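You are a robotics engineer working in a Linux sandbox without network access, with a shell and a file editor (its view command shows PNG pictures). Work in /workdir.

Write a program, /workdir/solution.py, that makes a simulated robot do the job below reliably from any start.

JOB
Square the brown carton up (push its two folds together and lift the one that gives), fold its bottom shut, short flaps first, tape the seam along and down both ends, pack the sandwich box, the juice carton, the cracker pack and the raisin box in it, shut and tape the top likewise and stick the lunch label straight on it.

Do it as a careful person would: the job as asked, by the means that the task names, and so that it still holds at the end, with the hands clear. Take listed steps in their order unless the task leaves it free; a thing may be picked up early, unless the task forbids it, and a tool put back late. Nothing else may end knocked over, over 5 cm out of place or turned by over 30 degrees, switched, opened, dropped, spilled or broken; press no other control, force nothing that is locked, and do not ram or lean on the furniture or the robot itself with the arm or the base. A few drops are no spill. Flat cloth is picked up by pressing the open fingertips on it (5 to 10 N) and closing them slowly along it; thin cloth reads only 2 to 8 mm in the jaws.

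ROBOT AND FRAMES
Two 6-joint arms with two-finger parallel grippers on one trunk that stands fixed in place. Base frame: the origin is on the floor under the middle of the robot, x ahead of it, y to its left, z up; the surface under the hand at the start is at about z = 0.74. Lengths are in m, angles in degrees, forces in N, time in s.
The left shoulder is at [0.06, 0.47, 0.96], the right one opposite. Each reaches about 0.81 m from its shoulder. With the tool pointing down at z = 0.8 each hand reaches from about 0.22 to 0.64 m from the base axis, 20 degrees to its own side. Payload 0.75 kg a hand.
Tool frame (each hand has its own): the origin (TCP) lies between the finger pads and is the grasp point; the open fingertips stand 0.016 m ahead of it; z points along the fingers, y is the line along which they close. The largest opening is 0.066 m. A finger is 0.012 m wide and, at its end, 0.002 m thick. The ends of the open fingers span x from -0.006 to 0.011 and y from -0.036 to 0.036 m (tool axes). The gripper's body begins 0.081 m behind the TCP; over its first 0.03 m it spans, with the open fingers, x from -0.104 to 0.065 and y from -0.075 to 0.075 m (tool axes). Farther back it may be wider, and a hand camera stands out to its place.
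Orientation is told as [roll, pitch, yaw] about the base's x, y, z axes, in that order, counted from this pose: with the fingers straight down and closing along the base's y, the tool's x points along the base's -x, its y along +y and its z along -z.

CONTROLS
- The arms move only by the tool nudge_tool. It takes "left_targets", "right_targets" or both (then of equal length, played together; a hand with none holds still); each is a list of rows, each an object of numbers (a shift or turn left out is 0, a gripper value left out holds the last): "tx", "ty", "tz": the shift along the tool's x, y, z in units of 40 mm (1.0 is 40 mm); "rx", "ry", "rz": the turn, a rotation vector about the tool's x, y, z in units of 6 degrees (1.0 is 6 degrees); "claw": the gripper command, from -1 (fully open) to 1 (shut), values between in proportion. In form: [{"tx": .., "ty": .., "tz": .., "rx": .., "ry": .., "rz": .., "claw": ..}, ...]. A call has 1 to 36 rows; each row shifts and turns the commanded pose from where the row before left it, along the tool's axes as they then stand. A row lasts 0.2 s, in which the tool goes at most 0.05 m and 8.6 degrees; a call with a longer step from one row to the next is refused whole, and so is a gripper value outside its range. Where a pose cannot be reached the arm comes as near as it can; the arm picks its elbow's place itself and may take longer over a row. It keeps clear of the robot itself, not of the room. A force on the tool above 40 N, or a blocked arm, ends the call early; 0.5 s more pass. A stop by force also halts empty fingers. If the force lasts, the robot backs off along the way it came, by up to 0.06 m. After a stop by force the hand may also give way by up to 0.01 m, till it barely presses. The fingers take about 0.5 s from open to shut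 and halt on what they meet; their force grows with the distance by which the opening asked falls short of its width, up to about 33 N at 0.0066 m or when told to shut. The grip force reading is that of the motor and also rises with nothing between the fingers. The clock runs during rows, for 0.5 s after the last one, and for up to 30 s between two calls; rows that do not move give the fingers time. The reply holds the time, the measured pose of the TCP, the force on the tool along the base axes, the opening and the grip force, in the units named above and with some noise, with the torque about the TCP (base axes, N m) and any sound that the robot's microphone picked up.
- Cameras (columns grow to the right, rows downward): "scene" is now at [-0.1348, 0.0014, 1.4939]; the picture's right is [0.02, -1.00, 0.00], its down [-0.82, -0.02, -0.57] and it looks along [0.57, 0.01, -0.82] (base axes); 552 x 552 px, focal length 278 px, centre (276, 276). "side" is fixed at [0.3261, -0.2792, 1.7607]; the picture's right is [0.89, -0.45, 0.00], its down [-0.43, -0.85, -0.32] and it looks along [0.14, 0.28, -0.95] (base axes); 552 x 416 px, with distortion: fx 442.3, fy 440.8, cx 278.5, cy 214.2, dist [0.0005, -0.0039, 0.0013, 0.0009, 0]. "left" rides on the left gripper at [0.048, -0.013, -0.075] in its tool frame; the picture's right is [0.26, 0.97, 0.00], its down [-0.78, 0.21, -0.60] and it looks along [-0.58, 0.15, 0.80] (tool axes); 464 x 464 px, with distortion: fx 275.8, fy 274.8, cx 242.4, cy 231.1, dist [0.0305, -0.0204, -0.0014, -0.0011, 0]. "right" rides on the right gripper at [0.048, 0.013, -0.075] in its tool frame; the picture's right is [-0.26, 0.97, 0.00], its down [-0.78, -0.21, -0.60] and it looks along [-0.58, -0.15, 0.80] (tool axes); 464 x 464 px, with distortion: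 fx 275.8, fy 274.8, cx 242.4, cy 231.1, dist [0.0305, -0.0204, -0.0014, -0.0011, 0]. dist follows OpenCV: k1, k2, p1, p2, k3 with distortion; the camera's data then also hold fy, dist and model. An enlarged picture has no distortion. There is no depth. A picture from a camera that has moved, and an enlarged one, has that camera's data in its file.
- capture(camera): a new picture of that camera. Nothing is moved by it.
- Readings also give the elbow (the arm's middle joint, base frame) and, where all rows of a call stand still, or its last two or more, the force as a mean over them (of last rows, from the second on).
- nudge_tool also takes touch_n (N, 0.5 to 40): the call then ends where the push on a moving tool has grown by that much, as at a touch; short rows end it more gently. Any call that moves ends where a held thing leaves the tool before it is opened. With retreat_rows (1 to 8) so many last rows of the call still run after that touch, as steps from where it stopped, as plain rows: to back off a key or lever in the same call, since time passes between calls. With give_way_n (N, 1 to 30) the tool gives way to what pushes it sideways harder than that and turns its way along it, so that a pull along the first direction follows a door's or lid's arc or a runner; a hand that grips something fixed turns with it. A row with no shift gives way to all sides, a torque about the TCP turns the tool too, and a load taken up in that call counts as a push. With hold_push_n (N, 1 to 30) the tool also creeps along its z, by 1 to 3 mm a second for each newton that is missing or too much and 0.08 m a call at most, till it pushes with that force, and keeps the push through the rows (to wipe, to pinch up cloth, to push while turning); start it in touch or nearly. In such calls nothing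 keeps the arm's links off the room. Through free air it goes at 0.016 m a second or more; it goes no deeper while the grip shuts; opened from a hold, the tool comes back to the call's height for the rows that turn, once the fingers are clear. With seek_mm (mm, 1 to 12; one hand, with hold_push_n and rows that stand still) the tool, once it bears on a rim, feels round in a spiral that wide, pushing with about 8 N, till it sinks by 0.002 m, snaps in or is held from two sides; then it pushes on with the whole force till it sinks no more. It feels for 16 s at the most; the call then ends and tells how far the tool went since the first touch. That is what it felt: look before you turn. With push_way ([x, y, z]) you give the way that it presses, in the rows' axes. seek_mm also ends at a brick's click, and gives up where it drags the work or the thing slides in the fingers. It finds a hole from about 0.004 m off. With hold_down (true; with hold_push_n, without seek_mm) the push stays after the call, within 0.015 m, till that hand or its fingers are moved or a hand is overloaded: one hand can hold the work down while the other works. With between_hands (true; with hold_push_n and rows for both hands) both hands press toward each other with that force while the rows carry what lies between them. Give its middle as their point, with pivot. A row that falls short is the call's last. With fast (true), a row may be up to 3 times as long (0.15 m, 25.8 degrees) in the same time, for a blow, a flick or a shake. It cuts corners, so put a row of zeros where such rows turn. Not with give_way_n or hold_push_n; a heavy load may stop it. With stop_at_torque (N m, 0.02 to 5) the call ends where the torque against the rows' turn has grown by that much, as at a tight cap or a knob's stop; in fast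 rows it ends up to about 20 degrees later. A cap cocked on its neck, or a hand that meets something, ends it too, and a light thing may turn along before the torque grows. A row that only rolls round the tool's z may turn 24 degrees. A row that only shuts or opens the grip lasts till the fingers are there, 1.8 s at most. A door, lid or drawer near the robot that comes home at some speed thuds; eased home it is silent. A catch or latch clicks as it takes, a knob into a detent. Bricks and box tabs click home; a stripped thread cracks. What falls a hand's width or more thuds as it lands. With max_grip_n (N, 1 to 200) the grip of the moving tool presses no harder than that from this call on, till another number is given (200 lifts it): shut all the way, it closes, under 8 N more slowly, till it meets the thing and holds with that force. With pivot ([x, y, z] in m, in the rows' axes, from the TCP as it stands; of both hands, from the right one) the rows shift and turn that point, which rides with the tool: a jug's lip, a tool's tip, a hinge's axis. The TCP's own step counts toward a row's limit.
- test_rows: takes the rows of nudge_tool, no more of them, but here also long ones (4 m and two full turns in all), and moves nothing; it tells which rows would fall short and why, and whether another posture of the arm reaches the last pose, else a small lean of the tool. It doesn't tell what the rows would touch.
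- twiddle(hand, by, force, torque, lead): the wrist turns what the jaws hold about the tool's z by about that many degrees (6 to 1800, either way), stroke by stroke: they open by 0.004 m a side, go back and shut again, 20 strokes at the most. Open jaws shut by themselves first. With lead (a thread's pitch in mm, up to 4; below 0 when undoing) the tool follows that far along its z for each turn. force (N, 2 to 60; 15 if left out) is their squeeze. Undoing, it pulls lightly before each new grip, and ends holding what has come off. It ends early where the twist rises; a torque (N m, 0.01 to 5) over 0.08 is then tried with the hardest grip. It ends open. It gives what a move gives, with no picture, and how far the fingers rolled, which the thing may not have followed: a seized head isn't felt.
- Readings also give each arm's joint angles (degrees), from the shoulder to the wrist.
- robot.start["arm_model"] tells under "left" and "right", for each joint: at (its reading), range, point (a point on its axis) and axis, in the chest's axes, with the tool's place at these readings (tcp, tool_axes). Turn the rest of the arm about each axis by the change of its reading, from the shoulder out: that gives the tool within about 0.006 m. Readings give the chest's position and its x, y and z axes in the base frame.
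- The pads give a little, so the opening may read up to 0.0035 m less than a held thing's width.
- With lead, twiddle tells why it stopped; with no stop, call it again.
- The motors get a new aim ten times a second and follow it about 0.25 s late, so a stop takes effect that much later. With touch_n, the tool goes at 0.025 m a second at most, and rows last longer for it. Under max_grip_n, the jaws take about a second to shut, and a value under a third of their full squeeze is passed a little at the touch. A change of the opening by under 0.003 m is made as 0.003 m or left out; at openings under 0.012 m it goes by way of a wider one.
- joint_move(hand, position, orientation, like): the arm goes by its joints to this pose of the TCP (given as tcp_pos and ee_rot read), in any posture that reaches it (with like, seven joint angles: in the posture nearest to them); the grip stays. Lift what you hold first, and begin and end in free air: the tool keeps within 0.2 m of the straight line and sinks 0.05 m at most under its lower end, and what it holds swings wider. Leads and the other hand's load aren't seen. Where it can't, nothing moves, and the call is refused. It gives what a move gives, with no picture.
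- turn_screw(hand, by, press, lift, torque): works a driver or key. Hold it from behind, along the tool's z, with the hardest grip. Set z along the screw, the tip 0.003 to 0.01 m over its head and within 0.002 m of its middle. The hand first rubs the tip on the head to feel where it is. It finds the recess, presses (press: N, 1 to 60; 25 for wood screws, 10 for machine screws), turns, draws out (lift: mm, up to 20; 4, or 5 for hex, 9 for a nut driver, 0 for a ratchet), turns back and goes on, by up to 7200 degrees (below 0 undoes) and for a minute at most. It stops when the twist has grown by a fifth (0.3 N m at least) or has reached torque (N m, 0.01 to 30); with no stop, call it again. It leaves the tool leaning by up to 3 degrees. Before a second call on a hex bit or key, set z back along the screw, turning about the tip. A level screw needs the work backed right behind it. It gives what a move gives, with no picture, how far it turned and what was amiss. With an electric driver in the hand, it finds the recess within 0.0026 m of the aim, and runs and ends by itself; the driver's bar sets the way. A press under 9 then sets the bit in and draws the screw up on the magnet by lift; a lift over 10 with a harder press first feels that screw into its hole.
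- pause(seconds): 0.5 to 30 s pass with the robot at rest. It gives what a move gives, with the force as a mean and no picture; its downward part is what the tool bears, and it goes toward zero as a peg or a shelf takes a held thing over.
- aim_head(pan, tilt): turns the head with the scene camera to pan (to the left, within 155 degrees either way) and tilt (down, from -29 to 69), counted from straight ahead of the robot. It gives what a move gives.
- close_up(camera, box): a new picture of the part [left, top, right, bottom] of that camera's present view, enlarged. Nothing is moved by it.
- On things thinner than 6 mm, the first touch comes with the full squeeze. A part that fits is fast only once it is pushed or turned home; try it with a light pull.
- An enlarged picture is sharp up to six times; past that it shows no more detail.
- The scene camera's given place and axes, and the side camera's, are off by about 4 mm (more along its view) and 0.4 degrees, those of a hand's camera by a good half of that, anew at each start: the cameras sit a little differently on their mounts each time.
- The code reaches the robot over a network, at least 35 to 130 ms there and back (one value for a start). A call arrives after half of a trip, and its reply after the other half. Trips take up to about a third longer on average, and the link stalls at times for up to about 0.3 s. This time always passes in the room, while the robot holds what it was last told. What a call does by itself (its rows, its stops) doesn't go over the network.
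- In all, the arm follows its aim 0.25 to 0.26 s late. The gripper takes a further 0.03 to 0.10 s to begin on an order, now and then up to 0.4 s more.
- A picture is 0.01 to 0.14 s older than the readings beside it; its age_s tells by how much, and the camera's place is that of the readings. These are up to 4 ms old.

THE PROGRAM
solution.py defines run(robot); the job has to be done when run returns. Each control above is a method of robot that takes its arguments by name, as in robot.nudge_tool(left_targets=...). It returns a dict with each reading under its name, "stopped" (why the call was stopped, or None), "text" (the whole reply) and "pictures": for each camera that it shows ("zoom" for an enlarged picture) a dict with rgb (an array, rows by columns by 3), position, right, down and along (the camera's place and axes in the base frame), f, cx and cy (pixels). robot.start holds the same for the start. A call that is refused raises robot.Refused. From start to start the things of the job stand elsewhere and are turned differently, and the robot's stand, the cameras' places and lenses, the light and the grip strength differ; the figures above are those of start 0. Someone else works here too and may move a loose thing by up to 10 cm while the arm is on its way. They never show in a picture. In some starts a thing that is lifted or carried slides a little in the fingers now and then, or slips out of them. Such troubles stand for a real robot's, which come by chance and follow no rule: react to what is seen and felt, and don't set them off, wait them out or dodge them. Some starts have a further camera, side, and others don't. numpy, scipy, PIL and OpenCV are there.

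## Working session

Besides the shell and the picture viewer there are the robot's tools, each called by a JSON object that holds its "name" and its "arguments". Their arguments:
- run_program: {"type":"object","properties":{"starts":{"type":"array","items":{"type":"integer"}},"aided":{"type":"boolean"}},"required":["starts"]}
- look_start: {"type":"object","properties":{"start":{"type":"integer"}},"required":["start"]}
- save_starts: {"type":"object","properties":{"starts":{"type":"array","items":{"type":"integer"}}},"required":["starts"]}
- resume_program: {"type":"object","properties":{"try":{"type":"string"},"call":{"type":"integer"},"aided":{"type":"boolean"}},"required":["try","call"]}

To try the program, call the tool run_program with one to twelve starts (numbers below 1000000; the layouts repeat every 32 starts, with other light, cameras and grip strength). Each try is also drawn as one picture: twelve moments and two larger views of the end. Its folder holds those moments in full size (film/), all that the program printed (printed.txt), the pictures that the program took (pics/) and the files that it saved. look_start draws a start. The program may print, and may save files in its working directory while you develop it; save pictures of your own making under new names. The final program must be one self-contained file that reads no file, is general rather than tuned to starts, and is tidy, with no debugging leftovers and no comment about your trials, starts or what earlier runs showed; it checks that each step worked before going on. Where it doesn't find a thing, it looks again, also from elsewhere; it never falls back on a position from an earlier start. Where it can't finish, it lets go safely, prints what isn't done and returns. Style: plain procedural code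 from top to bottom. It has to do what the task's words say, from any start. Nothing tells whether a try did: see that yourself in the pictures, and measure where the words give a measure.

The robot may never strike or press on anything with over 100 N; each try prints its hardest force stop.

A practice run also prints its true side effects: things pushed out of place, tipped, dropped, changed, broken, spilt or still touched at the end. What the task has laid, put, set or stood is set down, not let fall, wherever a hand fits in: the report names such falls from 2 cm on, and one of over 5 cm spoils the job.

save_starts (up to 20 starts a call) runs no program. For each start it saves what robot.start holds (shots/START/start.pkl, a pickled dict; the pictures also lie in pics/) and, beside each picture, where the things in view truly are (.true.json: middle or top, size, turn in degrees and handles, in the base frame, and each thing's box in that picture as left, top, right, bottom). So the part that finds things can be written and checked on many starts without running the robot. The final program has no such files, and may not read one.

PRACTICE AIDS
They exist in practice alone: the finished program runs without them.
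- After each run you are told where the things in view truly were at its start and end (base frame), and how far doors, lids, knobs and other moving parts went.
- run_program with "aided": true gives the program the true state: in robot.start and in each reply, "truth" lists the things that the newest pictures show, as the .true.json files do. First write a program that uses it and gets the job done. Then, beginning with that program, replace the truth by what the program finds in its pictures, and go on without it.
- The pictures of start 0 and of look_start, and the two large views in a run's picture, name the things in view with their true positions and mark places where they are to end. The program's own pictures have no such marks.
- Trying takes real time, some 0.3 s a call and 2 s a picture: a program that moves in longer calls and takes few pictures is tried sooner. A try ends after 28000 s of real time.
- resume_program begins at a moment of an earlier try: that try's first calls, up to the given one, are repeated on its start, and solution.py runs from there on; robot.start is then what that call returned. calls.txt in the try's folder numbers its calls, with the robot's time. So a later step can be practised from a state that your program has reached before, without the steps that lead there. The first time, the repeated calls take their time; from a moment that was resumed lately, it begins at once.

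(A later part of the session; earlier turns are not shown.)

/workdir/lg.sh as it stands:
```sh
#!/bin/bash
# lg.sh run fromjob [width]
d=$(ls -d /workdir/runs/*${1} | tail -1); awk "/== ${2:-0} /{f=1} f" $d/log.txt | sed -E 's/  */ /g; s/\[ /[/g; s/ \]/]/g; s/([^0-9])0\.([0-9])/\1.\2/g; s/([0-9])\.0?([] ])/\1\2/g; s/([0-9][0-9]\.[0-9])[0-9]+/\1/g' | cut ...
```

{"name": "run_program", "arguments": {"starts": [2,5,8,9,10,14], "aided": true}}

```text
start 2: the program ran to its end; ended at 817 s after 430 calls; force stops 0; side effects: none; picture: runs/078_start2/film.png
truly, at the start (base frame, m): brown carton middle [0.314, 0.016, 0.742], turned -100.0 degrees; sandwich box middle [0.466, 0.275, 0.764], turned -91.0 degrees; brown carton inside top [0.271, 0.024, 0.818], turned -100.0 degrees; juice carton middle [0.388, 0.276, 0.763], turned -91.0 degrees; cracker pack middle [0.315, 0.277, 0.758], turned -91.0 degrees; raisin box middle [0.245, 0.278, 0.755], turned -91.0 degrees; lunch label middle [0.412, -0.322, 0.815], turned -87.0 degrees; brown carton back wall middle [0.288, -0.132, 0.751], turned to 178.0 degrees (shut 90.0, open 0.0); brown carton back bottom flap middle [0.2, -0.116, 0.751], turned to 0.0 degrees (shut 90.0, open 0.0); brown carton left wall middle [0.32, 0.046, 0.748], turned to 2.0 degrees (shut 90.0, open 0.0); brown carton front bottom flap middle [0.227, 0.032, 0.742], turned to 0.0 degrees (shut 90.0, open 0.0); brown carton left bottom flap middle [0.236, 0.061, 0.748], turned to 0.0 degrees (shut 90.0, open 0.0); brown carton back top flap middle [0.375, -0.147, 0.751], turned to 0.0 degrees (shut 90.0, open 0.0); brown carton front top flap middle [0.402, 0.0, 0.742], turned to 0.0 degrees (shut 90.0, open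 0.0); lunch tray middle [0.358, 0.277, 0.745], turned -91.0 degrees; brown carton left top flap middle [0.403, 0.031, 0.748], turned to 0.0 degrees (shut 90.0, open 0.0)
truly, at the end (base frame, m): brown carton middle [0.422, 0.021, 0.792], turned -105.0 degrees; sandwich box middle [0.368, 0.096, 0.767], turned 163.0 degrees; brown carton inside top [0.348, 0.042, 0.748], turned -105.0 degrees; juice carton middle [0.388, 0.276, 0.763], turned -91.0 degrees; cracker pack middle [0.315, 0.277, 0.758], turned -91.0 degrees; raisin box middle [0.245, 0.278, 0.755], turned -91.0 degrees; lunch label middle [0.422, -0.359, 0.815], turned -79.0 degrees; red tape gun middle [0.298, -0.463, 0.769], turned -77.0 degrees; lunch tray middle [0.358, 0.277, 0.745], turned -91.0 degrees; brown carton left top flap middle [0.376, 0.142, 0.877], turned to -0.0 degrees (shut 90.0, open 0.0); label feeder middle [0.448, -0.354, 0.777], turned -79.0 degrees; brown carton back top flap middle [0.273, 0.058, 0.881], turned to 0.1 degrees (shut 90.0, open 0.0); brown carton left wall middle [0.376, 0.142, 0.792], turned to 88.1 degrees (shut 90.0, open 0.0); brown carton right top flap middle [0.319, -0.063, 0.877], turned to 1.0 degrees (shut 90.0, open 0.0)
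truly, parts that move: brown carton back wall turns from 90 (shut) to 0 (open) degrees: 178 at the start, 45 to 178 on the way, 91.9 at the end; brown carton back bottom flap turns from 90 (shut) to 0 (open) degrees: 0 at the start, 0 to 90.3 on the way, 90.1 at the end; brown carton left wall turns from 90 (shut) to 0 (open) degrees: 2 at the start, 2 to 135 on the way, 88.1 at the end; brown carton front bottom flap turns from 90 (shut) to 0 (open) degrees: 0 at the start, -1.4 to 90.3 on the way, 90.2 at the end; brown carton left bottom flap turns from 90 (shut) to 0 (open) degrees: 0 at the start, 0 to 131.5 on the way, 89.9 at the end; brown carton back top flap turns from 90 (shut) to 0 (open) degrees: 0 at the start, -0.7 to 3.1 on the way, 0.1 at the end; brown carton front top flap turns from 90 (shut) to 0 (open) degrees: 0 at the start, -0.1 to 4 on the way, 1 at the end; brown carton left top flap turns from 90 (shut) to 0 (open) degrees: 0 at the start, 0 to 0 on the way, -0 at the end
Stopped, since the juice carton has been moved. Not done: pack the juice carton; pack the cracker pack; pack the raisin box; fold the short top flaps; turn it for taping; fold the long top flaps; tape the top; stick the label on

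start 5: the program ran to its end; ended at 1088 s after 540 calls; force stops 0; side effects: none; picture: runs/078_start5/film.png
truly, at the start (base frame, m): brown carton middle [0.331, -0.054, 0.742], turned -115.0 degrees; sandwich box middle [0.475, 0.236, 0.764], turned -90.0 degrees; brown carton inside top [0.291, -0.035, 0.819], turned -115.0 degrees; juice carton middle [0.397, 0.237, 0.763], turned -90.0 degrees; cracker pack middle [0.324, 0.237, 0.758], turned -90.0 degrees; raisin box middle [0.254, 0.238, 0.755], turned -90.0 degrees; lunch label middle [0.438, -0.364, 0.815], turned -97.0 degrees; brown carton front top flap middle [0.411, -0.092, 0.742], turned to 0.0 degrees (shut 90.0, open 0.0); brown carton back top flap middle [0.347, -0.228, 0.751], turned to 0.0 degrees (shut 90.0, open 0.0); brown carton left top flap middle [0.421, -0.063, 0.749], turned to 0.0 degrees (shut 90.0, open 0.0); brown carton back wall middle [0.267, -0.19, 0.751], turned to 178.0 degrees (shut 90.0, open 0.0); brown carton left wall middle [0.344, -0.027, 0.749], turned to 2.0 degrees (shut 90.0, open 0.0); lunch tray middle [0.367, 0.237, 0.745], turned -90.0 degrees; brown carton front bottom flap middle [0.251, -0.016, 0.742], turned to 0.0 degrees (shut 90.0, open 0.0); brown carton back bottom flap middle [0.187, -0.152, 0.751], turned to 0.0 degrees (shut 90.0, open 0.0); label feeder middle [0.463, -0.367, 0.777], turned -97.0 degrees
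truly, at the end (base frame, m): brown carton middle [0.376, -0.005, 0.792], turned -29.0 degrees; sandwich box middle [0.285, -0.039, 0.767], turned -119.0 degrees; brown carton inside top [0.339, -0.072, 0.748], turned -29.0 degrees; juice carton middle [0.399, -0.092, 0.766], turned -118.0 degrees; cracker pack middle [0.347, -0.064, 0.757], turned -118.0 degrees; raisin box middle [0.356, -0.041, 0.782], turned 62.0 degrees; lunch label middle [0.333, -0.091, 0.845], turned -119.0 degrees; red tape gun middle [0.296, -0.448, 0.769], turned -92.0 degrees; label feeder middle [0.463, -0.367, 0.777], turned -97.0 degrees; brown carton back wall middle [0.308, -0.143, 0.792], turned to 92.6 degrees (shut 90.0, open 0.0); brown carton back top flap middle [0.326, -0.109, 0.843], turned to 90.2 degrees (shut 90.0, open 0.0); lunch tray middle [0.367, 0.237, 0.745], turned -90.0 degrees; brown carton right top flap middle [0.401, -0.108, 0.839], turned to 89.9 degrees (shut 90.0, open 0.0); brown carton left top flap middle [0.282, -0.039, 0.839], turned to 89.9 degrees (shut 90.0, open 0.0)
truly, parts that move: brown carton front top flap turns from 90 (shut) to 0 (open) degrees: 0 at the start, 0 to 90.3 on the way, 90.2 at the end; brown carton back top flap turns from 90 (shut) to 0 (open) degrees: 0 at the start, -1.4 to 90.3 on the way, 90.2 at the end; brown carton left top flap turns from 90 (shut) to 0 (open) degrees: 0 at the start, 0 to 122.3 on the way, 89.9 at the end; brown carton back wall turns from 90 (shut) to 0 (open) degrees: 178 at the start, 45 to 178 on the way, 92.6 at the end; brown carton left wall turns from 90 (shut) to 0 (open) degrees: 2 at the start, 2 to 135 on the way, 87.4 at the end; brown carton front bottom flap turns from 90 (shut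) to 0 (open) degrees: 0 at the start, -1.3 to 90.3 on the way, 90 at the end; brown carton back bottom flap turns from 90 (shut) to 0 (open) degrees: 0 at the start, 0 to 90.3 on the way, 90 at the end; brown carton left bottom flap turns from 90 (shut) to 0 (open) degrees: 0 at the start, 0 to 134.6 on the way, 89.7 at the end
The carton is packed, taped and labelled.

start 8: the program ran to its end; ended at 1004 s after 514 calls; force stops 0; side effects: none; picture: runs/078_start8/film.png
truly, at the start (base frame, m): brown carton middle [0.461, 0.026, 0.742], turned -108.0 degrees; sandwich box middle [0.569, 0.283, 0.764], turned -89.0 degrees; brown carton inside top [0.419, 0.039, 0.818], turned -108.0 degrees; juice carton middle [0.491, 0.281, 0.763], turned -89.0 degrees; cracker pack middle [0.418, 0.279, 0.758], turned -89.0 degrees; raisin box middle [0.348, 0.277, 0.755], turned -89.0 degrees; lunch label middle [0.522, -0.372, 0.815], turned -72.0 degrees; brown carton back bottom flap middle [0.331, -0.09, 0.751], turned to 0.0 degrees (shut 90.0, open 0.0); brown carton back wall middle [0.416, -0.117, 0.751], turned to 178.0 degrees (shut 90.0, open 0.0); lunch tray middle [0.461, 0.28, 0.745], turned -89.0 degrees; brown carton left bottom flap middle [0.39, 0.08, 0.748], turned to 0.0 degrees (shut 90.0, open 0.0); brown carton front bottom flap middle [0.377, 0.053, 0.742], turned to 0.0 degrees (shut 90.0, open 0.0); brown carton back top flap middle [0.501, -0.144, 0.751], turned to 0.0 degrees (shut 90.0, open 0.0); brown carton left wall middle [0.471, 0.054, 0.748], turned to 2.0 degrees (shut 90.0, open 0.0); brown carton front top flap middle [0.546, -0.001, 0.742], turned to 0.0 degrees (shut 90.0, open 0.0); brown carton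 left top flap middle [0.552, 0.029, 0.748], turned to 0.0 degrees (shut 90.0, open 0.0)
truly, at the end (base frame, m): brown carton middle [0.407, 0.016, 0.792], turned -30.0 degrees; sandwich box middle [0.316, -0.013, 0.767], turned 59.0 degrees; juice carton middle [0.426, -0.077, 0.766], turned 58.0 degrees; cracker pack middle [0.376, -0.042, 0.757], turned 59.0 degrees; raisin box middle [0.388, -0.024, 0.782], turned 60.0 degrees; lunch label middle [0.36, -0.066, 0.845], turned -119.0 degrees; red tape gun middle [0.359, -0.416, 0.769], turned -82.0 degrees; brown carton back wall middle [0.334, -0.119, 0.792], turned to 91.7 degrees (shut 90.0, open 0.0); brown carton back top flap middle [0.353, -0.086, 0.843], turned to 90.2 degrees (shut 90.0, open 0.0); lunch tray middle [0.461, 0.28, 0.745], turned -89.0 degrees
truly, parts that move: brown carton back bottom flap turns from 90 (shut) to 0 (open) degrees: 0 at the start, -1.5 to 90.4 on the way, 90 at the end; brown carton back wall turns from 90 (shut) to 0 (open) degrees: 178 at the start, 45 to 178 on the way, 91.7 at the end; brown carton left bottom flap turns from 90 (shut) to 0 (open) degrees: 0 at the start, 0 to 133.8 on the way, 89.7 at the end; brown carton front bottom flap turns from 90 (shut) to 0 (open) degrees: 0 at the start, -1.5 to 90.3 on the way, 90 at the end; brown carton back top flap turns from 90 (shut) to 0 (open) degrees: 0 at the start, -1.4 to 90.3 on the way, 90.2 at the end; brown carton left wall turns from 90 (shut) to 0 (open) degrees: 2 at the start, 2 to 135 on the way, 88.3 at the end; brown carton front top flap turns from 90 (shut) to 0 (open) degrees: 0 at the start, -0.5 to 90.3 on the way, 90.2 at the end; brown carton left top flap turns from 90 (shut) to 0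 (open) degrees: 0 at the start, 0 to 123.6 on the way, 89.9 at the end
The carton is packed, taped and labelled.

start 9: the program ran to its end; ended at 1006 s after 514 calls; force stops 0; side effects: none; picture: runs/078_start9/film.png
truly, at the start (base frame, m): brown carton middle [0.429, -0.022, 0.742], turned -103.0 degrees; sandwich box middle [0.486, 0.204, 0.764], turned 170.0 degrees; brown carton inside top [0.386, -0.012, 0.819], turned -103.0 degrees; juice carton middle [0.499, 0.281, 0.763], turned 170.0 degrees; cracker pack middle [0.511, 0.353, 0.758], turned 170.0 degrees; raisin box middle [0.523, 0.422, 0.755], turned 170.0 degrees; lunch label middle [0.54, -0.328, 0.815], turned -90.0 degrees; lunch tray middle [0.504, 0.311, 0.745], turned 170.0 degrees; brown carton back bottom flap middle [0.308, -0.147, 0.751], turned to 0.0 degrees (shut 90.0, open 0.0); brown carton front bottom flap middle [0.343, -0.002, 0.742], turned to 0.0 degrees (shut 90.0, open 0.0); brown carton left bottom flap middle [0.353, 0.027, 0.749], turned to 0.0 degrees (shut 90.0, open 0.0); brown carton back wall middle [0.395, -0.168, 0.751], turned to 178.0 degrees (shut 90.0, open 0.0); brown carton left wall middle [0.436, 0.007, 0.749], turned to 2.0 degrees (shut 90.0, open 0.0); brown carton back top flap middle [0.481, -0.188, 0.751], turned to 0.0 degrees (shut 90.0, open 0.0); brown carton left top flap middle [0.519, -0.012, 0.749], turned to 0.0 degrees (shut 90.0, open 0.0); brown carton front top flap middle [0.516, -0.043, 0.742], turned to 0.0 degrees (shut 90.0, open 0.0)
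truly, at the end (base frame, m): brown carton middle [0.385, -0.011, 0.792], turned -32.0 degrees; sandwich box middle [0.293, -0.042, 0.767], turned 59.0 degrees; juice carton middle [0.4, -0.106, 0.766], turned -123.0 degrees; cracker pack middle [0.352, -0.069, 0.757], turned -122.0 degrees; raisin box middle [0.365, -0.048, 0.782], turned -123.0 degrees; lunch label middle [0.338, -0.101, 0.845], turned -121.0 degrees; red tape gun middle [0.383, -0.412, 0.769], turned -85.0 degrees; brown carton back wall middle [0.31, -0.145, 0.792], turned to 92.6 degrees (shut 90.0, open 0.0); brown carton back top flap middle [0.33, -0.112, 0.843], turned to 90.2 degrees (shut 90.0, open 0.0); brown carton right top flap middle [0.405, -0.115, 0.839], turned to 89.9 degrees (shut 90.0, open 0.0); lunch tray middle [0.504, 0.311, 0.745], turned 170.0 degrees; brown carton left top flap middle [0.29, -0.04, 0.839], turned to 89.9 degrees (shut 90.0, open 0.0)
truly, parts that move: brown carton back bottom flap turns from 90 (shut) to 0 (open) degrees: 0 at the start, -1.5 to 90.3 on the way, 90 at the end; brown carton front bottom flap turns from 90 (shut) to 0 (open) degrees: 0 at the start, -1.4 to 90.3 on the way, 90 at the end; brown carton left bottom flap turns from 90 (shut) to 0 (open) degrees: 0 at the start, 0 to 135.5 on the way, 89.7 at the end; brown carton back wall turns from 90 (shut) to 0 (open) degrees: 178 at the start, 45 to 178 on the way, 92.6 at the end; brown carton left wall turns from 90 (shut) to 0 (open) degrees: 2 at the start, 2 to 135 on the way, 87.4 at the end; brown carton back top flap turns from 90 (shut) to 0 (open) degrees: 0 at the start, -1.8 to 90.3 on the way, 90.2 at the end; brown carton left top flap turns from 90 (shut) to 0 (open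) degrees: 0 at the start, 0 to 121.5 on the way, 89.9 at the end; brown carton front top flap turns from 90 (shut) to 0 (open) degrees: 0 at the start, -0.3 to 90.3 on the way, 90.2 at the end
The carton is packed, taped and labelled.

start 10: the program ran to its end; ended at 1052 s after 549 calls; force stops 0; side effects: none; picture: runs/078_start10/film.png
truly, at the start (base frame, m): brown carton middle [0.498, -0.055, 0.742], turned -73.0 degrees; sandwich box middle [0.57, 0.378, 0.764], turned 2.0 degrees; brown carton inside top [0.456, -0.069, 0.818], turned -73.0 degrees; juice carton middle [0.572, 0.301, 0.763], turned 2.0 degrees; cracker pack middle [0.574, 0.228, 0.758], turned 2.0 degrees; raisin box middle [0.576, 0.158, 0.755], turned 2.0 degrees; lunch label middle [0.612, -0.365, 0.815], turned -85.0 degrees; brown carton left bottom flap middle [0.408, -0.052, 0.748], turned to 0.0 degrees (shut 90.0, open 0.0); brown carton front bottom flap middle [0.413, -0.082, 0.742], turned to 0.0 degrees (shut 90.0, open 0.0); brown carton back bottom flap middle [0.458, -0.225, 0.751], turned to 0.0 degrees (shut 90.0, open 0.0); brown carton left wall middle [0.489, -0.027, 0.748], turned to 2.0 degrees (shut 90.0, open 0.0); brown carton back wall middle [0.542, -0.199, 0.751], turned to 178.0 degrees (shut 90.0, open 0.0); brown carton left top flap middle [0.571, -0.002, 0.748], turned to 0.0 degrees (shut 90.0, open 0.0); brown carton front top flap middle [0.583, -0.029, 0.742], turned to 0.0 degrees (shut 90.0, open 0.0); brown carton back top flap middle [0.627, -0.173, 0.751], turned to 0.0 degrees (shut 90.0, open 0.0); lunch tray middle [0.573, 0.271, 0.745], turned 2.0 degrees
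truly, at the end (base frame, m): brown carton middle [0.445, 0.012, 0.792], turned -32.0 degrees; sandwich box middle [0.35, -0.018, 0.767], turned 55.0 degrees; brown carton inside top [0.405, -0.053, 0.748], turned -32.0 degrees; juice carton middle [0.461, -0.085, 0.766], turned 52.0 degrees; cracker pack middle [0.413, -0.046, 0.757], turned 54.0 degrees; raisin box middle [0.422, -0.029, 0.782], turned 54.0 degrees; lunch label middle [0.392, -0.072, 0.845], turned -120.0 degrees; red tape gun middle [0.425, -0.457, 0.769], turned -87.0 degrees; brown carton back wall middle [0.365, -0.119, 0.792], turned to 90.4 degrees (shut 90.0, open 0.0); brown carton back top flap middle [0.385, -0.086, 0.843], turned to 90.2 degrees (shut 90.0, open 0.0)
truly, parts that move: brown carton left bottom flap turns from 90 (shut) to 0 (open) degrees: 0 at the start, 0 to 136.2 on the way, 89.7 at the end; brown carton front bottom flap turns from 90 (shut) to 0 (open) degrees: 0 at the start, -1.8 to 90.3 on the way, 90 at the end; brown carton back bottom flap turns from 90 (shut) to 0 (open) degrees: 0 at the start, -1.5 to 90.3 on the way, 90 at the end; brown carton left wall turns from 90 (shut) to 0 (open) degrees: 2 at the start, 2 to 135 on the way, 89.6 at the end; brown carton back wall turns from 90 (shut) to 0 (open) degrees: 178 at the start, 45 to 178 on the way, 90.4 at the end; brown carton left top flap turns from 90 (shut) to 0 (open) degrees: 0 at the start, 0 to 123.7 on the way, 89.9 at the end; brown carton front top flap turns from 90 (shut) to 0 (open) degrees: 0 at the start, 0 to 90.3 on the way, 90.2 at the end; brown carton back top flap turns from 90 (shut) to 0 (open) degrees: 0 at the start, -1.7 to 90.3 on the way, 90.2 at the end
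The carton is packed, taped and labelled.

start 14: the program ran to its end; ended at 355 s after 165 calls; force stops 0; side effects: none; picture: runs/078_start14/film.png
truly, at the start (base frame, m): brown carton middle [0.386, -0.039, 0.742], turned -112.0 degrees; sandwich box middle [0.42, 0.177, 0.764], turned -167.0 degrees; brown carton inside top [0.345, -0.022, 0.818], turned -112.0 degrees; juice carton middle [0.402, 0.253, 0.763], turned -167.0 degrees; cracker pack middle [0.385, 0.324, 0.758], turned -167.0 degrees; raisin box middle [0.369, 0.392, 0.755], turned -167.0 degrees; lunch label middle [0.409, -0.391, 0.815], turned -68.0 degrees; lunch tray middle [0.395, 0.282, 0.745], turned -166.0 degrees; brown carton left bottom flap middle [0.318, 0.021, 0.748], turned to 0.0 degrees (shut 90.0, open 0.0); brown carton left wall middle [0.397, -0.011, 0.748], turned to 2.0 degrees (shut 90.0, open 0.0); brown carton front bottom flap middle [0.304, -0.006, 0.742], turned to 0.0 degrees (shut 90.0, open 0.0); brown carton back bottom flap middle [0.248, -0.145, 0.751], turned to 0.0 degrees (shut 90.0, open 0.0); brown carton back wall middle [0.33, -0.178, 0.751], turned to 178.0 degrees (shut 90.0, open 0.0); brown carton left top flap middle [0.476, -0.043, 0.748], turned to 0.0 degrees (shut 90.0, open 0.0); brown carton front top flap middle [0.468, -0.072, 0.742], turned to 0.0 degrees (shut 90.0, open 0.0); brown carton back top flap middle [0.412, -0.211, 0.751], turned to 0.0 degrees (shut 90.0, open 0.0)
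truly, at the end (base frame, m): brown carton middle [0.317, -0.12, 0.742], turned -94.0 degrees; sandwich box middle [0.42, 0.177, 0.764], turned -167.0 degrees; brown carton inside top [0.272, -0.117, 0.818], turned -94.0 degrees; juice carton middle [0.402, 0.253, 0.763], turned -167.0 degrees; cracker pack middle [0.385, 0.324, 0.758], turned -167.0 degrees; raisin box middle [0.369, 0.392, 0.755], turned -167.0 degrees; lunch label middle [0.409, -0.391, 0.815], turned -68.0 degrees; red tape gun middle [0.259, -0.474, 0.769], turned -91.0 degrees; brown carton right bottom flap middle [0.225, -0.217, 0.818], turned to 0.1 degrees (shut 90.0, open 0.0); brown carton right wall middle [0.31, -0.223, 0.819], turned to 92.4 degrees (shut 90.0, open 0.0); brown carton back bottom flap middle [0.229, -0.107, 0.895], turned to 0.1 degrees (shut 90.0, open 0.0); brown carton right top flap middle [0.394, -0.229, 0.819], turned to 0.0 degrees (shut 90.0, open 0.0); label feeder middle [0.433, -0.381, 0.777], turned -68.0 degrees; brown carton back wall middle [0.317, -0.114, 0.895], turned to 87.6 degrees (shut 90.0, open 0.0); lunch tray middle [0.395, 0.282, 0.745], turned -166.0 degrees; brown carton back top flap middle [0.406, -0.12, 0.895], turned to 0.0 degrees (shut 90.0, open 0.0)
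truly, parts that move: brown carton left bottom flap turns from 90 (shut) to 0 (open) degrees: 0 at the start, 0 to 0.3 on the way, 0.2 at the end; brown carton left wall turns from 90 (shut) to 0 (open) degrees: 2 at the start, 2 to 135 on the way, 92.4 at the end; brown carton front bottom flap turns from 90 (shut) to 0 (open) degrees: 0 at the start, 0 to 0.5 on the way, 0.4 at the end; brown carton back bottom flap turns from 90 (shut) to 0 (open) degrees: 0 at the start, 0 to 0.1 on the way, 0.1 at the end; brown carton back wall turns from 90 (shut) to 0 (open) degrees: 178 at the start, 45 to 178 on the way, 87.6 at the end; brown carton left top flap turns from 90 (shut) to 0 (open) degrees: 0 at the start, 0 to 0 on the way, -0 at the end; brown carton front top flap turns from 90 (shut) to 0 (open) degrees: 0 at the start, 0 to 0 on the way, 0 at the end; brown carton back top flap turns from 90 (shut) to 0 (open) degrees: 0 at the start, 0 to 0 on the way, 0 at the end
Stopped, since the carton has been moved. Not done: square the carton up; stand it bottom up; fold the short bottom flaps; turn it for taping; fold the long bottom flaps; tape the bottom; lay it on its end; stand it upright; pack the sandwich box; pack the juice carton; pack the cracker pack; pack the raisin box; fold the short top flaps; turn it for taping; fold the long top flaps; tape the top; stick the label on
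```

```bash
cd /workdir; grep -H "TROUBLE\|SLOW\|STOP\|abort\|label at" runs/078_*/log.txt | sed -E 's/runs\/078_start//; s/\/log.txt//; s/  */ /g' | cut -c1-150; ./lg.sh 078_start2 10 150 | head -14; ./lg.sh 078_start14 1 170 | head -30
```

```text
10:[353] STOP stopped in row 3 (left hand): the held thing left the tool; the commanded pose is now the measured one
10:[353] TROUBLE a hand was stopped: stopped in row 3 (left hand): the held thing left the tool; the commanded pose is now the 
10:[526] label at [-0.001 -0.023 0.25 ] label [ -1. -23. 53.] yaw 3.0 0 [0.845, 0.845] n526
10:[549] label at [-0. -0.022 0.75 ] label [ -0. -22. 53.] yaw 2.0 0 [0.845, 0.845] n549
14:[103] TROUBLE the carton has been moved
14:[134] TROUBLE the carton has been moved
2:[108] TROUBLE the carton has been moved
2:[343] TROUBLE the juice carton has been moved
2:[358] TROUBLE the juice carton has been moved
2:[373] TROUBLE the juice carton has been moved
2:[388] TROUBLE the juice carton has been moved
2:[403] TROUBLE the juice carton has been moved
2:[418] TROUBLE the juice carton has been moved
5:[347] STOP stopped in row 1 (left hand): the held thing left the tool; the commanded pose is now the measured one
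5:[347] TROUBLE a hand was stopped: stopped in row 1 (left hand): the held thing left the tool; the commanded pose is now the 
5:[517] label at [ 0. -0.02 -2. ] label [ 3. -20. 53.] yaw 0.0 0 [0.845, 0.845] n517
5:[540] label at [ 0.001 -0.023 2.5 ] label [ 4. -19. 53.] yaw 0.0 0 [0.845, 0.845] n540
8:[491] label at [-0.001 -0.021 3.5 ] label [ 0. -18. 53.] yaw 1.0 0 [0.845, 0.846] n491
8:[514] label at [-0.003 -0.019 1. ] label [ 0. -18. 53.] yaw 1.0 0 [0.845, 0.846] n514
9:[491] label at [ 0.002 -0.025 -0.375] label [ 7. -24. 53.] yaw 1.0 0 [0.845, 0.845] n491
9:[514] label at [ 0.003 -0.025 0.125] label [ 8. -24. 53.] yaw 1.0 0 [0.845, 0.845] n514
[334] == 10 pack juice carton t=696 cpu=43
[335] seen upright [.351 .042] [74 -3 0 2 4 -2] .010 | m[.347 .04 .792] y-105 t90 lw=88 rtf=1
[336] inside juice carton .005
[340] grasps .845
[343] pack [-4.25 -37.2 0] -5.750 .917
[343] TROUBLE the juice carton has been moved
[350] seen upright [.351 .042] [74 -3 0 2 4 -2] .010 | m[.347 .04 .792] y-105 t90 lw=88 rtf=1
[351] inside juice carton .005
[355] grasps .860
[358] pack [-3.5 -37.5 0] -6.500 .897
[358] TROUBLE the juice carton has been moved
[365] seen upright [.351 .042] [74 -3 0 2 4 -1] .010 | m[.347 .04 .792] y-105 t90 lw=88 rtf=1
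[366] inside juice carton .004
[370] grasps .885
[57] == 1 square_up t=115 cpu=5
[58] seen on its side [.361 -.108] [-112 88 0 0 0 0] .000 | m[.358 -.108 .746] y-112 t0 rw=2
[61] here [.362 -.108 -112.1 .05] 147.7
[61] place [.31 -.105 -94.5 .015] 1.890
[61] place [-.011 .019] 2.160
[65] confirm [0 0 0] 0
[66] l p[.388 .024 .767] d[-3.2 1.7 1.8] a.4 F[-5.3 6.4 16.3] w.066 q[53 47 74 4 49 -24]
[66] r p[.322 -.196 .77] d[-2.6 -2.2 1.3] a.5 F[-3.5 -3.4 21.8] w.0656 q[49 23 122 -12 26 30]
[71] seen on its side [.321 -.1] [-96 89 0 0 0 0] .000 | m[.315 -.099 .746] y-96 t0 rw=2
[74] here [.318 -.1 -95.6 .06] 28.6
[74] place [.31 -.105 -94.5 .015] 1.890
[78] confirm [1 0 0] 131
[80] table 2.100 [-7.8 12.8 20.8]
[82] table 1.600 [-16.4 -12.3 33.6]
[84] l p[.335 .086 .759] d[.9 1.1 -.4] a.2 F[-5.3 7.2 3.2] w.0 q[52 34 107 22 21 26]
[84] r p[.302 -.257 .776] d[-.5 -1.7 -1.4] a.3 F[-4.7 -4 2.4] w.066 q[34 15 143 88 14 -45]
[99] seen on its side [.319 -.11] [-95 -15 0 0 0 0] .020 | m[.312 -.09 .819] y-95 t0 rw=90
[99] place [0] .020
[103] confirm [-9 -63 0] 15864
[103] TROUBLE the carton has been moved
[110] seen on its side [.313 -.139] [-94 20 0 0 0 0] .010 | m[.311 -.139 .815] y-94 t0 rw=71
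[110] place [.005] .050
[114] confirm [0 0 0] 0
[116] table 3.000 [-7.9 14.2 16.5]
[118] l p[.321 .002 .769] d[.5 2.4 .2] a.2 F[-4.4 6.8 4.2] w.0 q[57 38 100 54 17 3]
[118] r p[.304 -.247 .911] d[-.2 -2.1 -2.2] a.6 F[-4.7 -4.8 -.3] w.066 q[36 -9 134 21 37 26]
[130] seen on its side [.322 -.12] [-95 -16 0 0 0 0] .030 | m[.316 -.103 .819] y-95 t0 rw=92
[130] place [0] .010
[134] confirm [-18 -47 -18] 15163
[134] TROUBLE the carton has been moved
```

```bash
cd /workdir && cat src/30_things.py; sed -n 1,400p src/10_vision.py
```

```text
# --------------------------------------------------------- the loose things

def block(centre, sides):
    return (centre + (CORNERS - 0.5) * sides)[None]


def drum(x, y, radius, low, high):
    return np.array([[(x + radius * cosd(a), y + radius * sind(a), z) for a in range(0, 360, 18) for z in (low, high)]])


def lying(x, z):
    """The pose of a thing from its place and yaw on the table."""
    return vec(x[0], x[1], z), rz(x[2])


def numbers_of(pose):
    return vec(pose[0][0], pose[0][1], atand(pose[1][1, 0], pose[1][0, 0]))


PACKS = {"sandwich box": ("yellow", vec(0.125, 0.052, 0.04)), "juice carton": ("orange", vec(0.118, 0.047, 0.038)),
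         "cracker pack": ("blue", vec(0.1, 0.045, 0.028)), "raisin box": ("red", vec(0.062, 0.042, 0.022))}
TRAY_TOP, GUN_LEVEL, LABEL_LEVEL = TABLE + 0.004, TABLE + 0.029, TABLE + 0.075
LEFT_SIDE, RIGHT_SIDE = vec(0.42, 0.33, TABLE), vec(0.43, -0.33, TABLE)
ROLLER, ROLLER_RADIUS = vec(0.1415, -0.0505, 0), 0.012
HANDLE = block(vec(-0.093, -0.017, 0), (0.128, 0.02, 0.03))
ROLL, HUB = drum(0.033, 0.0105, 0.054, -0.023, 0.025), drum(0.033, 0.0105, 0.037, 0.024, 0.025)
LABEL, LABEL_BAND = block(0 * X, (0.114, 0.076, 0)), block(0.045 * X, (0.024, 0.076, 0))


def settle(cam, parts, pose, steps=(0.004, 0.004, 2)):
    """The pose on the table, near this one, at which the solids of all parts best cover their weights."""
    def score(x):
        return sum(under(cam, weights, placed(lying(x, pose[0][2]), solids))[0] for weights, solids in parts)

    return lying(climb(score, numbers_of(pose), steps)[0], pose[0][2])


def stands_out(cam, mask, pose, solid, margin):
    """How much more of the mask lies on the solid than on and round it."""
    wider = solid + np.sign(solid - solid.mean(1)) * (margin, margin, 0)
    return share(cam, mask, placed(pose, solid)) - share(cam, mask, placed(pose, wider))


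def pack_mask(cam, name, near):
    """The patches of a pack's colour and of about its size, their white stripes and letters filled in."""
    mask = np.zeros(cam["rgb"].shape[:2], bool)
    for patch in blobs(colour(cam, PACKS[name][0]), 30):
        if bounding_box(on_level(cam, np.argwhere(patch)[::3, ::-1], near[2]))[1] < 0.21:
            mask |= patch
    stripe = int(min(0.012 * cam["f"] / norm(near - cam["position"]), 35))
    return grown(grown(mask, stripe), -stripe).astype(np.float32)


def find_pack(cam, name, near, radius):
    solid = block(0 * X, PACKS[name][1])
    near = vec(near[0], near[1], TRAY_TOP + PACKS[name][1][2] / 2)
    own = pack_mask(cam, name, near)
    starts = [vec(p[0], p[1], yaw) for p in scattered(cam, own, near, radius, 0.014) for yaw in range(0, 180, 30)]
    x, score = best_of(lambda x: stands_out(cam, own, lying(x, near[2]), solid, 0.018), starts, (0.008, 0.008, 8))
    return settle(cam, [(own - 0.3, solid)], lying(x, near[2])) if score > 0.25 else None


def note_pack(name, pose):
    S["at"][name] = pose
    mark(name, pose, -PACKS[name][1] / 2, PACKS[name][1] / 2)


def look_for_packs():
    """Find the one blue thing, and then the other packs and the tray beside it."""
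    blue = seek("cracker pack", lambda cam: find_pack(cam, "cracker pack", LEFT_SIDE, 0.36), "left", LEFT_SIDE, 0.34)[0]
    for name in PACKS:
        note_pack(name, seek(name, lambda cam: find_pack(cam, name, blue, 0.18), "left", blue, 0.24))
    a, b = S["at"]["sandwich box"][0], S["at"]["raisin box"][0]
    tray = vec(*(a + b)[:2] / 2, atand(*(a - b)[1::-1]))
    mark("tray", lying(tray, TABLE), (-0.148, -0.085, 0), (0.152, 0.085, 0.01))
    S["left edge"] = footprint(tray, (0.15, 0.085))[:, 1].max() + 0.04


def gun_parts(cam):
    red, tape = colour(cam, "red"), colour(cam, "tape")
    return [(2 * red - 1, HANDLE), (red - 0.5, HUB), (np.maximum(red, tape) - 0.5, ROLL)]


def find_gun(cam):
    red, tape = colour(cam, "red"), colour(cam, "tape")

    def score(x):
        pose = lying(x, GUN_LEVEL)
        return stands_out(cam, red, pose, HANDLE, 0.02) + share(cam, red, placed(pose, HUB)) / 2 + share(cam, tape, placed(pose, ROLL))

    handles = scattered(cam, red, vec(0.35, -0.28, GUN_LEVEL), 0.3, 0.016)
    x, best = best_of(score, [vec(*(p - rz(yaw) @ HANDLE[0].mean(0))[:2], yaw) for p in handles for yaw in range(-150, -20, 15)], (0.008, 0.008, 4))
    return settle(cam, gun_parts(cam), lying(x, GUN_LEVEL)) if best > 1.15 else None


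def note_gun(pose):
    S["at"]["gun"] = pose
    mark("gun", pose, (-0.03, -0.06, -0.029), (0.154, 0.065, 0.029))
    mark("gun handle", pose, (-0.157, -0.027, -0.029), (-0.03, -0.007, 0.015))


def look_for_gun():
    near = seek("tape gun", find_gun, "right", RIGHT_SIDE, 0.33)
    cam = head_picture(near[0], 0.18)
    note_gun(settle(cam, gun_parts(cam), near))


def label_parts(cam):
    green = colour(cam, "green")
    return [(np.maximum(green, hsv(cam)[2] > 0.68) - 0.5, LABEL), (green - 0.5, LABEL_BAND)]


def find_label(cam, near, radius, yaws=range(-75, 76, 15)):
    """The label lying level with this place; its x runs from the white end to the green one."""
    parts, bands = label_parts(cam), scattered(cam, colour(cam, "green"), near, radius, 0.01)
    starts = [vec(*(p - 0.045 * heading(yaw))[:2], yaw) for p in bands for yaw in yaws]
    x, score = best_of(lambda x: sum(share(cam, weights, placed(lying(x, near[2]), solid)) for weights, solid in parts), starts, (0.006, 0.006, 6))
    return settle(cam, parts, lying(x, near[2])) if score > 0.45 else None


def look_for_feeder():
    near = seek("label", lambda cam: find_label(cam, vec(0.53, -0.3, LABEL_LEVEL), 0.3), "right", RIGHT_SIDE, 0.33)
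    cam = head_picture(near[0], 0.11)
    S["at"]["label"] = settle(cam, label_parts(cam), near)
    mark("feeder", S["at"]["label"], (-0.057, -0.06, -0.075), (0.086, 0.06, 0.001))


def look_for_table_edge():
    """Find where the bright table top begins in front of the robot, and keep the work off its back."""
    plan, places = plan_view(head_picture(vec(0.3, 0, TABLE), 0.45), vec(0.3, 0), (0.14, 0.4), TABLE, 0.003)
    light = shades(plan)[2]
    bright = (light > 0.8 * np.percentile(light[:15], 85)).mean(1) > 0.1
    S["edge"] = places[np.argmin(np.r_[bright[:-1], False]), 0, 0]
    back = max(0.58, S["edge"] + 0.34, footprint(S["carton"], FLAT)[:, 0].max() + 0.01)
    mark("back", (back * X + TABLE * Z, np.eye(3)), (0, -0.22), (0.3, 0.21, 0.27))


def look_for_brown_things():
    """Note what the head sees of the carton's colour that is not the carton."""
    cam = head_picture(vec(0.5, -0.03, TABLE + 0.08), 0.45)
    others = grown(grown(colour(cam, "card") > 0, -1), 3) & ~grown(cover(cam, flat_solids(*S["carton"])), 8)
    S["brown things"] = cam, others.astype(np.float32)


def survey():
    look_for_brown_things()
    look_for_table_edge()
    look_for_packs()
    look_for_gun()
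    look_for_feeder()


# ----------------------------------------------------------------- cameras

LENS = vec(0.048, 0, -0.075)  # about where a hand's camera sits in its tool frame


def project(cam, points):
    d = np.asarray(points, float) - cam["position"]
    depth = np.maximum(d @ cam["along"], 0.01)
    x, y = d @ cam["right"] / depth, d @ cam["down"] / depth
    if cam.get("dist") is not None:
        k1, k2, p1, p2, _ = cam["dist"]
        r = np.minimum(x * x + y * y, 1.5)
        gain = 1 + k1 * r + k2 * r * r
        x, y = x * gain + 2 * p1 * x * y + p2 * (r + 2 * x * x), y * gain + p1 * (r + 2 * y * y) + 2 * p2 * x * y
    return np.stack([cam["cx"] + cam["f"] * x, cam["cy"] + cam.get("fy", cam["f"]) * y], -1)


def ray(cam, pixels):
    pixels = np.asarray(pixels, float)
    x = x0 = (pixels[..., 0] - cam["cx"]) / cam["f"]
    y = y0 = (pixels[..., 1] - cam["cy"]) / cam.get("fy", cam["f"])
    if cam.get("dist") is not None:
        k1, k2, p1, p2, _ = cam["dist"]
        for _ in range(3):
            r = x * x + y * y
            gain = 1 + k1 * r + k2 * r * r
            x, y = (x0 - 2 * p1 * x * y - p2 * (r + 2 * x * x)) / gain, (y0 - p1 * (r + 2 * y * y) - 2 * p2 * x * y) / gain
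    return np.multiply.outer(x, cam["right"]) + np.multiply.outer(y, cam["down"]) + cam["along"]


def on_level(cam, pixels, z):
    d = ray(cam, pixels)
    return cam["position"] + d * ((z - cam["position"][2]) / d[..., 2])[..., None]


def carried(cam, by):
    """The camera, moved by a rigid motion."""
    turned = {k: by[1] @ cam[k] for k in ("right", "down", "along")}
    return dict(cam, position=by[0] + by[1] @ cam["position"], **turned)


def remounted(cam, error):
    """The camera, shifted and turned in its own axes."""
    A = np.column_stack([cam["right"], cam["down"], cam["along"]])
    R = turn(A @ error[3:])
    return carried(cam, (cam["position"] - R @ cam["position"] + A @ error[:3], R))


def hand_camera(raw, offset, mount):
    hand, q = raw["hand"], raw["joints"]
    return remounted(carried(raw, compose(forward(hand, q + offset), inverse(forward(hand, q)))), mount)


def raw_hand_picture(hand):
    picture = call("capture", camera=hand)["pictures"][hand]
    return dict(picture, hand=hand, joints=read_joints(hand))


def hand_picture(hand):
    return hand_camera(raw_hand_picture(hand), S["offset"][hand], S["mount"][hand])


def aim_head(pan, tilt):
    call("aim_head", pan=pan, tilt=tilt)
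    S["view"] = call("capture", camera="scene")["pictures"]["scene"]


def raw_head_picture(point, radius):
    view = S["view"]
    half = int(np.clip(radius * view["f"] / ((point - view["position"]) @ view["along"]), 20, 270))
    u, v = np.clip(project(view, point), half, np.array(view["rgb"].shape[1::-1]) - half).astype(int).tolist()
    return call("close_up", camera="scene", box=[u - half, v - half, u + half, v + half])["pictures"]["zoom"]


def head_picture(point, radius):
    """An enlarged picture from the head of what lies round this point."""
    return remounted(raw_head_picture(point, radius), S["head"])


def shades(cam):
    """Per pixel: how far red outweighs blue, how far it outweighs green, and the brightness."""
    if "shades" not in cam:
        f = cv2.GaussianBlur(cam["rgb"].astype(np.float32), (0, 0), 0.7)
        total = f.sum(2) + 12
        cam["shades"] = (f[..., 0] - f[..., 2]) / total, (f[..., 0] - f[..., 1]) / total, total / 3
    return cam["shades"]


def slab(origin, a, b, c):
    return origin + CORNERS @ np.array([a, b, c])


def cover(cam, solids):
    """The pixels that these convex solids take up."""
    mask = np.zeros(cam["rgb"].shape[:2], np.uint8)
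    for solid in solids:
        hull = cv2.convexHull(np.clip(np.round((project(cam, solid) - 0.5) * 8), -3e4, 3e4).astype(np.int32))
        cv2.fillConvexPoly(mask, hull, 1, shift=3)
    return mask > 0


def grown(mask, by):
    kernel = cv2.getStructuringElement(cv2.MORPH_ELLIPSE, (2 * abs(by) + 1,) * 2)
    return (cv2.dilate if by > 0 else cv2.erode)(mask.astype(np.uint8), kernel) > 0


def outline(cam, solids, spacing=5):
    """Points on the outline of the solids: a function that gives them in space, their pixels and their normals."""
    height, width = cam["rgb"].shape[:2]
    sides, owner, share, normals = [], [], [], []
    for k, corners in enumerate(project(cam, solids)):
        hull = cv2.convexHull(corners.astype(np.float32), returnPoints=False).ravel()
        a = corners[hull]
        d = np.roll(a, -1, 0) - a
        length = np.linalg.norm(d, axis=1) + 1e-9
        n = np.c_[d[:, 1], -d[:, 0]] / length[:, None]
        n *= np.sign(((a - corners.mean(0)) * n).sum(1))[:, None]
        sides.append((n, (a * n).sum(1)))
        for i, count in enumerate((np.minimum(length, 600) / spacing).astype(int)):
            owner += [(k, hull[i], hull[(i + 1) % len(hull)])] * count
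            share += [(j + 0.5) / count for j in range(count)]
            normals += [n[i]] * count
    owner, share, normals = np.array(owner, int).reshape(-1, 3), np.array(share)[:, None], np.array(normals).reshape(-1, 2)

    def in_space(s):
        return s[owner[:, 0], owner[:, 1]] * (1 - share) + s[owner[:, 0], owner[:, 2]] * share

    pixels = project(cam, in_space(solids))
    keep = (pixels.min(1) > 3) & (pixels[:, 0] < width - 3) & (pixels[:, 1] < height - 3)
    for k, (n, reach) in enumerate(sides):
        keep &= (((pixels + 0.4 * normals) @ n.T - reach).max(1) > 0) | (owner[:, 0] == k)
    owner, share = owner[keep], share[keep]
    return in_space, pixels[keep], normals[keep]


def edge_offsets(inside, usable, pixels, normals, reach):
    """How far along each normal `inside` turns negative, and whether it does so within reach."""
    s = np.arange(-reach - 3, reach + 3.01, 0.5)
    at = pixels[:, None] + normals[:, None] * s[None, :, None] - 0.5
    at = [at[..., 1], at[..., 0]]
    v = map_coordinates(inside, at, order=1, mode="nearest")
    ok = map_coordinates(usable.astype(np.float32), at, order=1) > 0.9
    here, there = v[:, 6:-7], v[:, 7:-6]
    edge = (here > 0) & (there <= 0) & (v[:, :-13] > 0) & (v[:, 13:] < 0) & ok[:, :-13] & ok[:, 13:] & ok[:, 6:-7]
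    offset = s[6:-7] + 0.5 * here / np.maximum(here - there, 1e-6)
    best = np.arange(len(v)), np.where(edge, np.abs(offset), 1e3).argmin(1)
    return offset[best], edge[best]


def fit_outlines(views, start, spread, reaches, mean=None):
    """Adjust numbers till model outlines lie on the edges seen.

    A view is (model, inside, usable, numbers): model(x) gives a camera and solids and depends on x[numbers].
    Returns the numbers and, per view, the share and the count of outline points that found their edge.
    """
    x, spread = np.array(start, float), np.array(spread, float)
    mean = x.copy() if mean is None else mean
    for reach in reaches:
        blocks = []
        for model, inside, usable, numbers in views:
            in_space, pixels, normals = outline(*model(x))
            offset, found = edge_offsets(inside, usable, pixels, normals, reach)
            slopes = np.zeros((len(pixels), len(x)))
            for i in numbers:
                cam, solids = model(x + np.eye(len(x))[i] * spread[i] / 100)
                slopes[:, i] = ((project(cam, in_space(solids)) - pixels) * normals).sum(1) * 100
            blocks.append((slopes[found], offset[found], usable[pixels[:, 1].astype(int), pixels[:, 0].astype(int)].sum()))
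        J, r, d = np.vstack([b[0] for b in blocks]), np.concatenate([b[1] for b in blocks]), np.zeros(len(x))
        for _ in range(8):
            w = 1 / (1 + ((r - J @ d) / max(0.8, reach / 6)) ** 2) ** 2 / 9
            d = np.linalg.solve(J.T @ (J * w[:, None]) + np.eye(len(x)), J.T @ (w * r) - (x - mean) / spread)
        x += d * spread
    hits = np.array([(np.abs(offset - slopes @ d) < 1.8).sum() for slopes, offset, _ in blocks])
    return x, hits / np.maximum([b[2] for b in blocks], 1), hits


def card_colour(cam, solids):
    """`inside` and `usable` for brown card, from the colours on and round the solids."""
    warm, red, light = shades(cam)
    body = cover(cam, solids)
    on = body & (light > 0.45 * np.percentile(light, 85))
    if on.sum() < 50:
        return np.full(warm.shape, -1, np.float32), np.zeros(warm.shape, bool)
    level = np.median(light[on])
    around = grown(body, 30) & ~body & (light > 0.9 * level)
    plain = np.percentile(warm[around], 30) if around.any() else 0.03
    card = max(np.median(warm[on]), plain + 0.05)
    return warm - (card + plain) / 2, (light > 0.4 * level) & (red < np.median(red[on]) + 0.09)


def plan_view(cam, centre, half, z, scale):
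    """The picture redrawn from above for things at height z, and the place of each of its pixels."""
    dy, dx = np.meshgrid(np.arange(half[1], -half[1], -scale), np.arange(half[0], -half[0], -scale))
    places = np.dstack([centre[0] + dx, centre[1] + dy, np.full_like(dx, z)])
    at = (project(cam, places) - 0.5).astype(np.float32)
    return {"rgb": cv2.remap(cam["rgb"], at[..., 0], at[..., 1], cv2.INTER_LINEAR)}, places


def blobs(mask, least):
    count, labels, stats, _ = cv2.connectedComponentsWithStats(mask.astype(np.uint8), connectivity=4)
    order = sorted(range(1, count), key=lambda k: -stats[k, cv2.CC_STAT_AREA])
    return [labels == k for k in order if stats[k, cv2.CC_STAT_AREA] >= least]


def bounding_box(points):
    """Middle, long side, short side and the long side's direction of the least rectangle round these places."""
    (x, y), (a, b), angle = cv2.minAreaRect((points[:, :2] * 1000).astype(np.float32))
    return vec(x, y, 0) / 1000, max(a, b) / 1000, min(a, b) / 1000, angle if a >= b else angle + 90


# the range of hues, and the least saturation at each of them
COLOURS = {"red": ((-16, 11), (0.28, 0.28)), "orange": ((12, 28), (0.33, 0.33)), "yellow": ((34, 42, 46, 76), (0.62, 0.55, 0.14, 0.14)),
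           "blue": ((-155, -125), (0.27, 0.27)), "green": ((105, 160), (0.25, 0.25)), "tape": ((20, 40), (0.56, 0.56)),
           "card": ((20, 46), (0.2, 0.2))}


def hsv(cam):
    """Hue, saturation and brightness, with the colour cast taken out and the whitest things at about 1."""
    if "hsv" not in cam:
        f = cv2.GaussianBlur(cam["rgb"].astype(np.float32), (0, 0), 0.7) + 1
        top, light = f.max(2), np.percentile(f.max(2), 90)
        plain = (f.min(2) > 0.75 * top) & (top > 0.5 * light) & (top < 250)
        white = np.median(f[plain] / top[plain, None], 0) if plain.sum() > 500 else np.ones(3)
        hue, saturation, value = cv2.split(cv2.cvtColor((f / white / light).astype(np.float32), cv2.COLOR_RGB2HSV))
        cam["hsv"] = wrap(hue), saturation, value
    return cam["hsv"]


def colour(cam, name):
    hue, saturation, value = hsv(cam)
    return ((saturation > np.interp(hue, *COLOURS[name], left=2, right=2)) & (value > 0.13)).astype(np.float32)


def under(cam, weights, solids):
    """The sum of the weights over the pixels that these convex solids take up, and the count of those pixels."""
    points = project(cam, solids) - 0.5
    low = np.clip(np.floor(points.min((0, 1))), 0, weights.shape[::-1]).astype(int)
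    high = np.clip(np.ceil(points.max((0, 1))) + 1, 0, weights.shape[::-1]).astype(int)
    if np.any(high <= low):
        return 0.0, 1
    mask = np.zeros((high - low)[::-1], np.uint8)
    for corners in np.clip(np.round((points - low) * 8), -3e4, 3e4).astype(np.int32):
        cv2.fillConvexPoly(mask, cv2.convexHull(corners), 1, shift=3)
    count = cv2.countNonZero(mask)
    return cv2.mean(weights[low[1]:high[1], low[0]:high[0]], mask)[0] * count, max(count, 1)


def share(cam, weights, solids):
    total, count = under(cam, weights, solids)
    return total / count


def climb(score, start, steps, rounds=5):
    """The numbers near the start that score best, by a pattern search with ever smaller steps."""
    x, best = np.array(start, float), score(np.array(start, float))
    for size in 0.5 ** np.arange(rounds):
        for _ in range(12):
            before = best
            for d in np.diag(steps)[np.array(steps) > 0] * size:
                for sign in (1, -1):
                    value = score(x + sign * d)
                    if value > best:
                        x, best = x + sign * d, value
                        break
            if best == before:
                break
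    return x, best


def scattered(cam, mask, near, radius, spacing):
    """Places round this one and level with it, so far apart, that are seen on the mask."""
    offsets = np.arange(-radius, radius + 1e-6, spacing)
    plan = near + np.stack(np.meshgrid(offsets, offsets, [0]), -1).reshape(-1, 3)
    at = project(cam, plan) - 0.5
    return plan[(map_coordinates(mask, [at[:, 1], at[:, 0]], order=1) > 0.5) & (np.linalg.norm(plan - near, axis=1) <= radius)]


def best_of(score, starts, steps, keep=3):
    """Climb from the most promising starts."""
    return max([climb(score, x, steps, 3) for x in sorted(starts, key=score)[-keep:]], key=lambda found: found[1], default=(None, -9))


def looking_at(hand, point, way, distance):
    """The tool pose from which the hand's camera looks this way at the point."""
    R = axes(way, x=-Z) @ axes(vec(-0.58, -0.15 * SIDE[hand], 0.8), x=X).T
    return point - distance * way - R @ LENS, R


def views_of(hand, point, radius):
    """Pictures of what lies round this point: from the head, and then from a hand above it."""
    yield head_picture(point, radius)
    park(*HANDS)
    yield head_picture(point, radius)
    for azimuth, tilt in ((0, 15), (-40, 35), (40, 35)):
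        q = ease(hand, [looking_at(hand, point, heading(bearing(hand, point) + azimuth, tilt), 0.42)])[0]
        if q is not None:
            travel(hand, q)
            yield hand_picture(hand)


def seek(name, find, hand, point, radius):
    for cam in views_of(hand, point, radius):
        found = find(cam)
        if found is not None:
            return found
    raise Trouble(f"the {name} is not to be seen")
```

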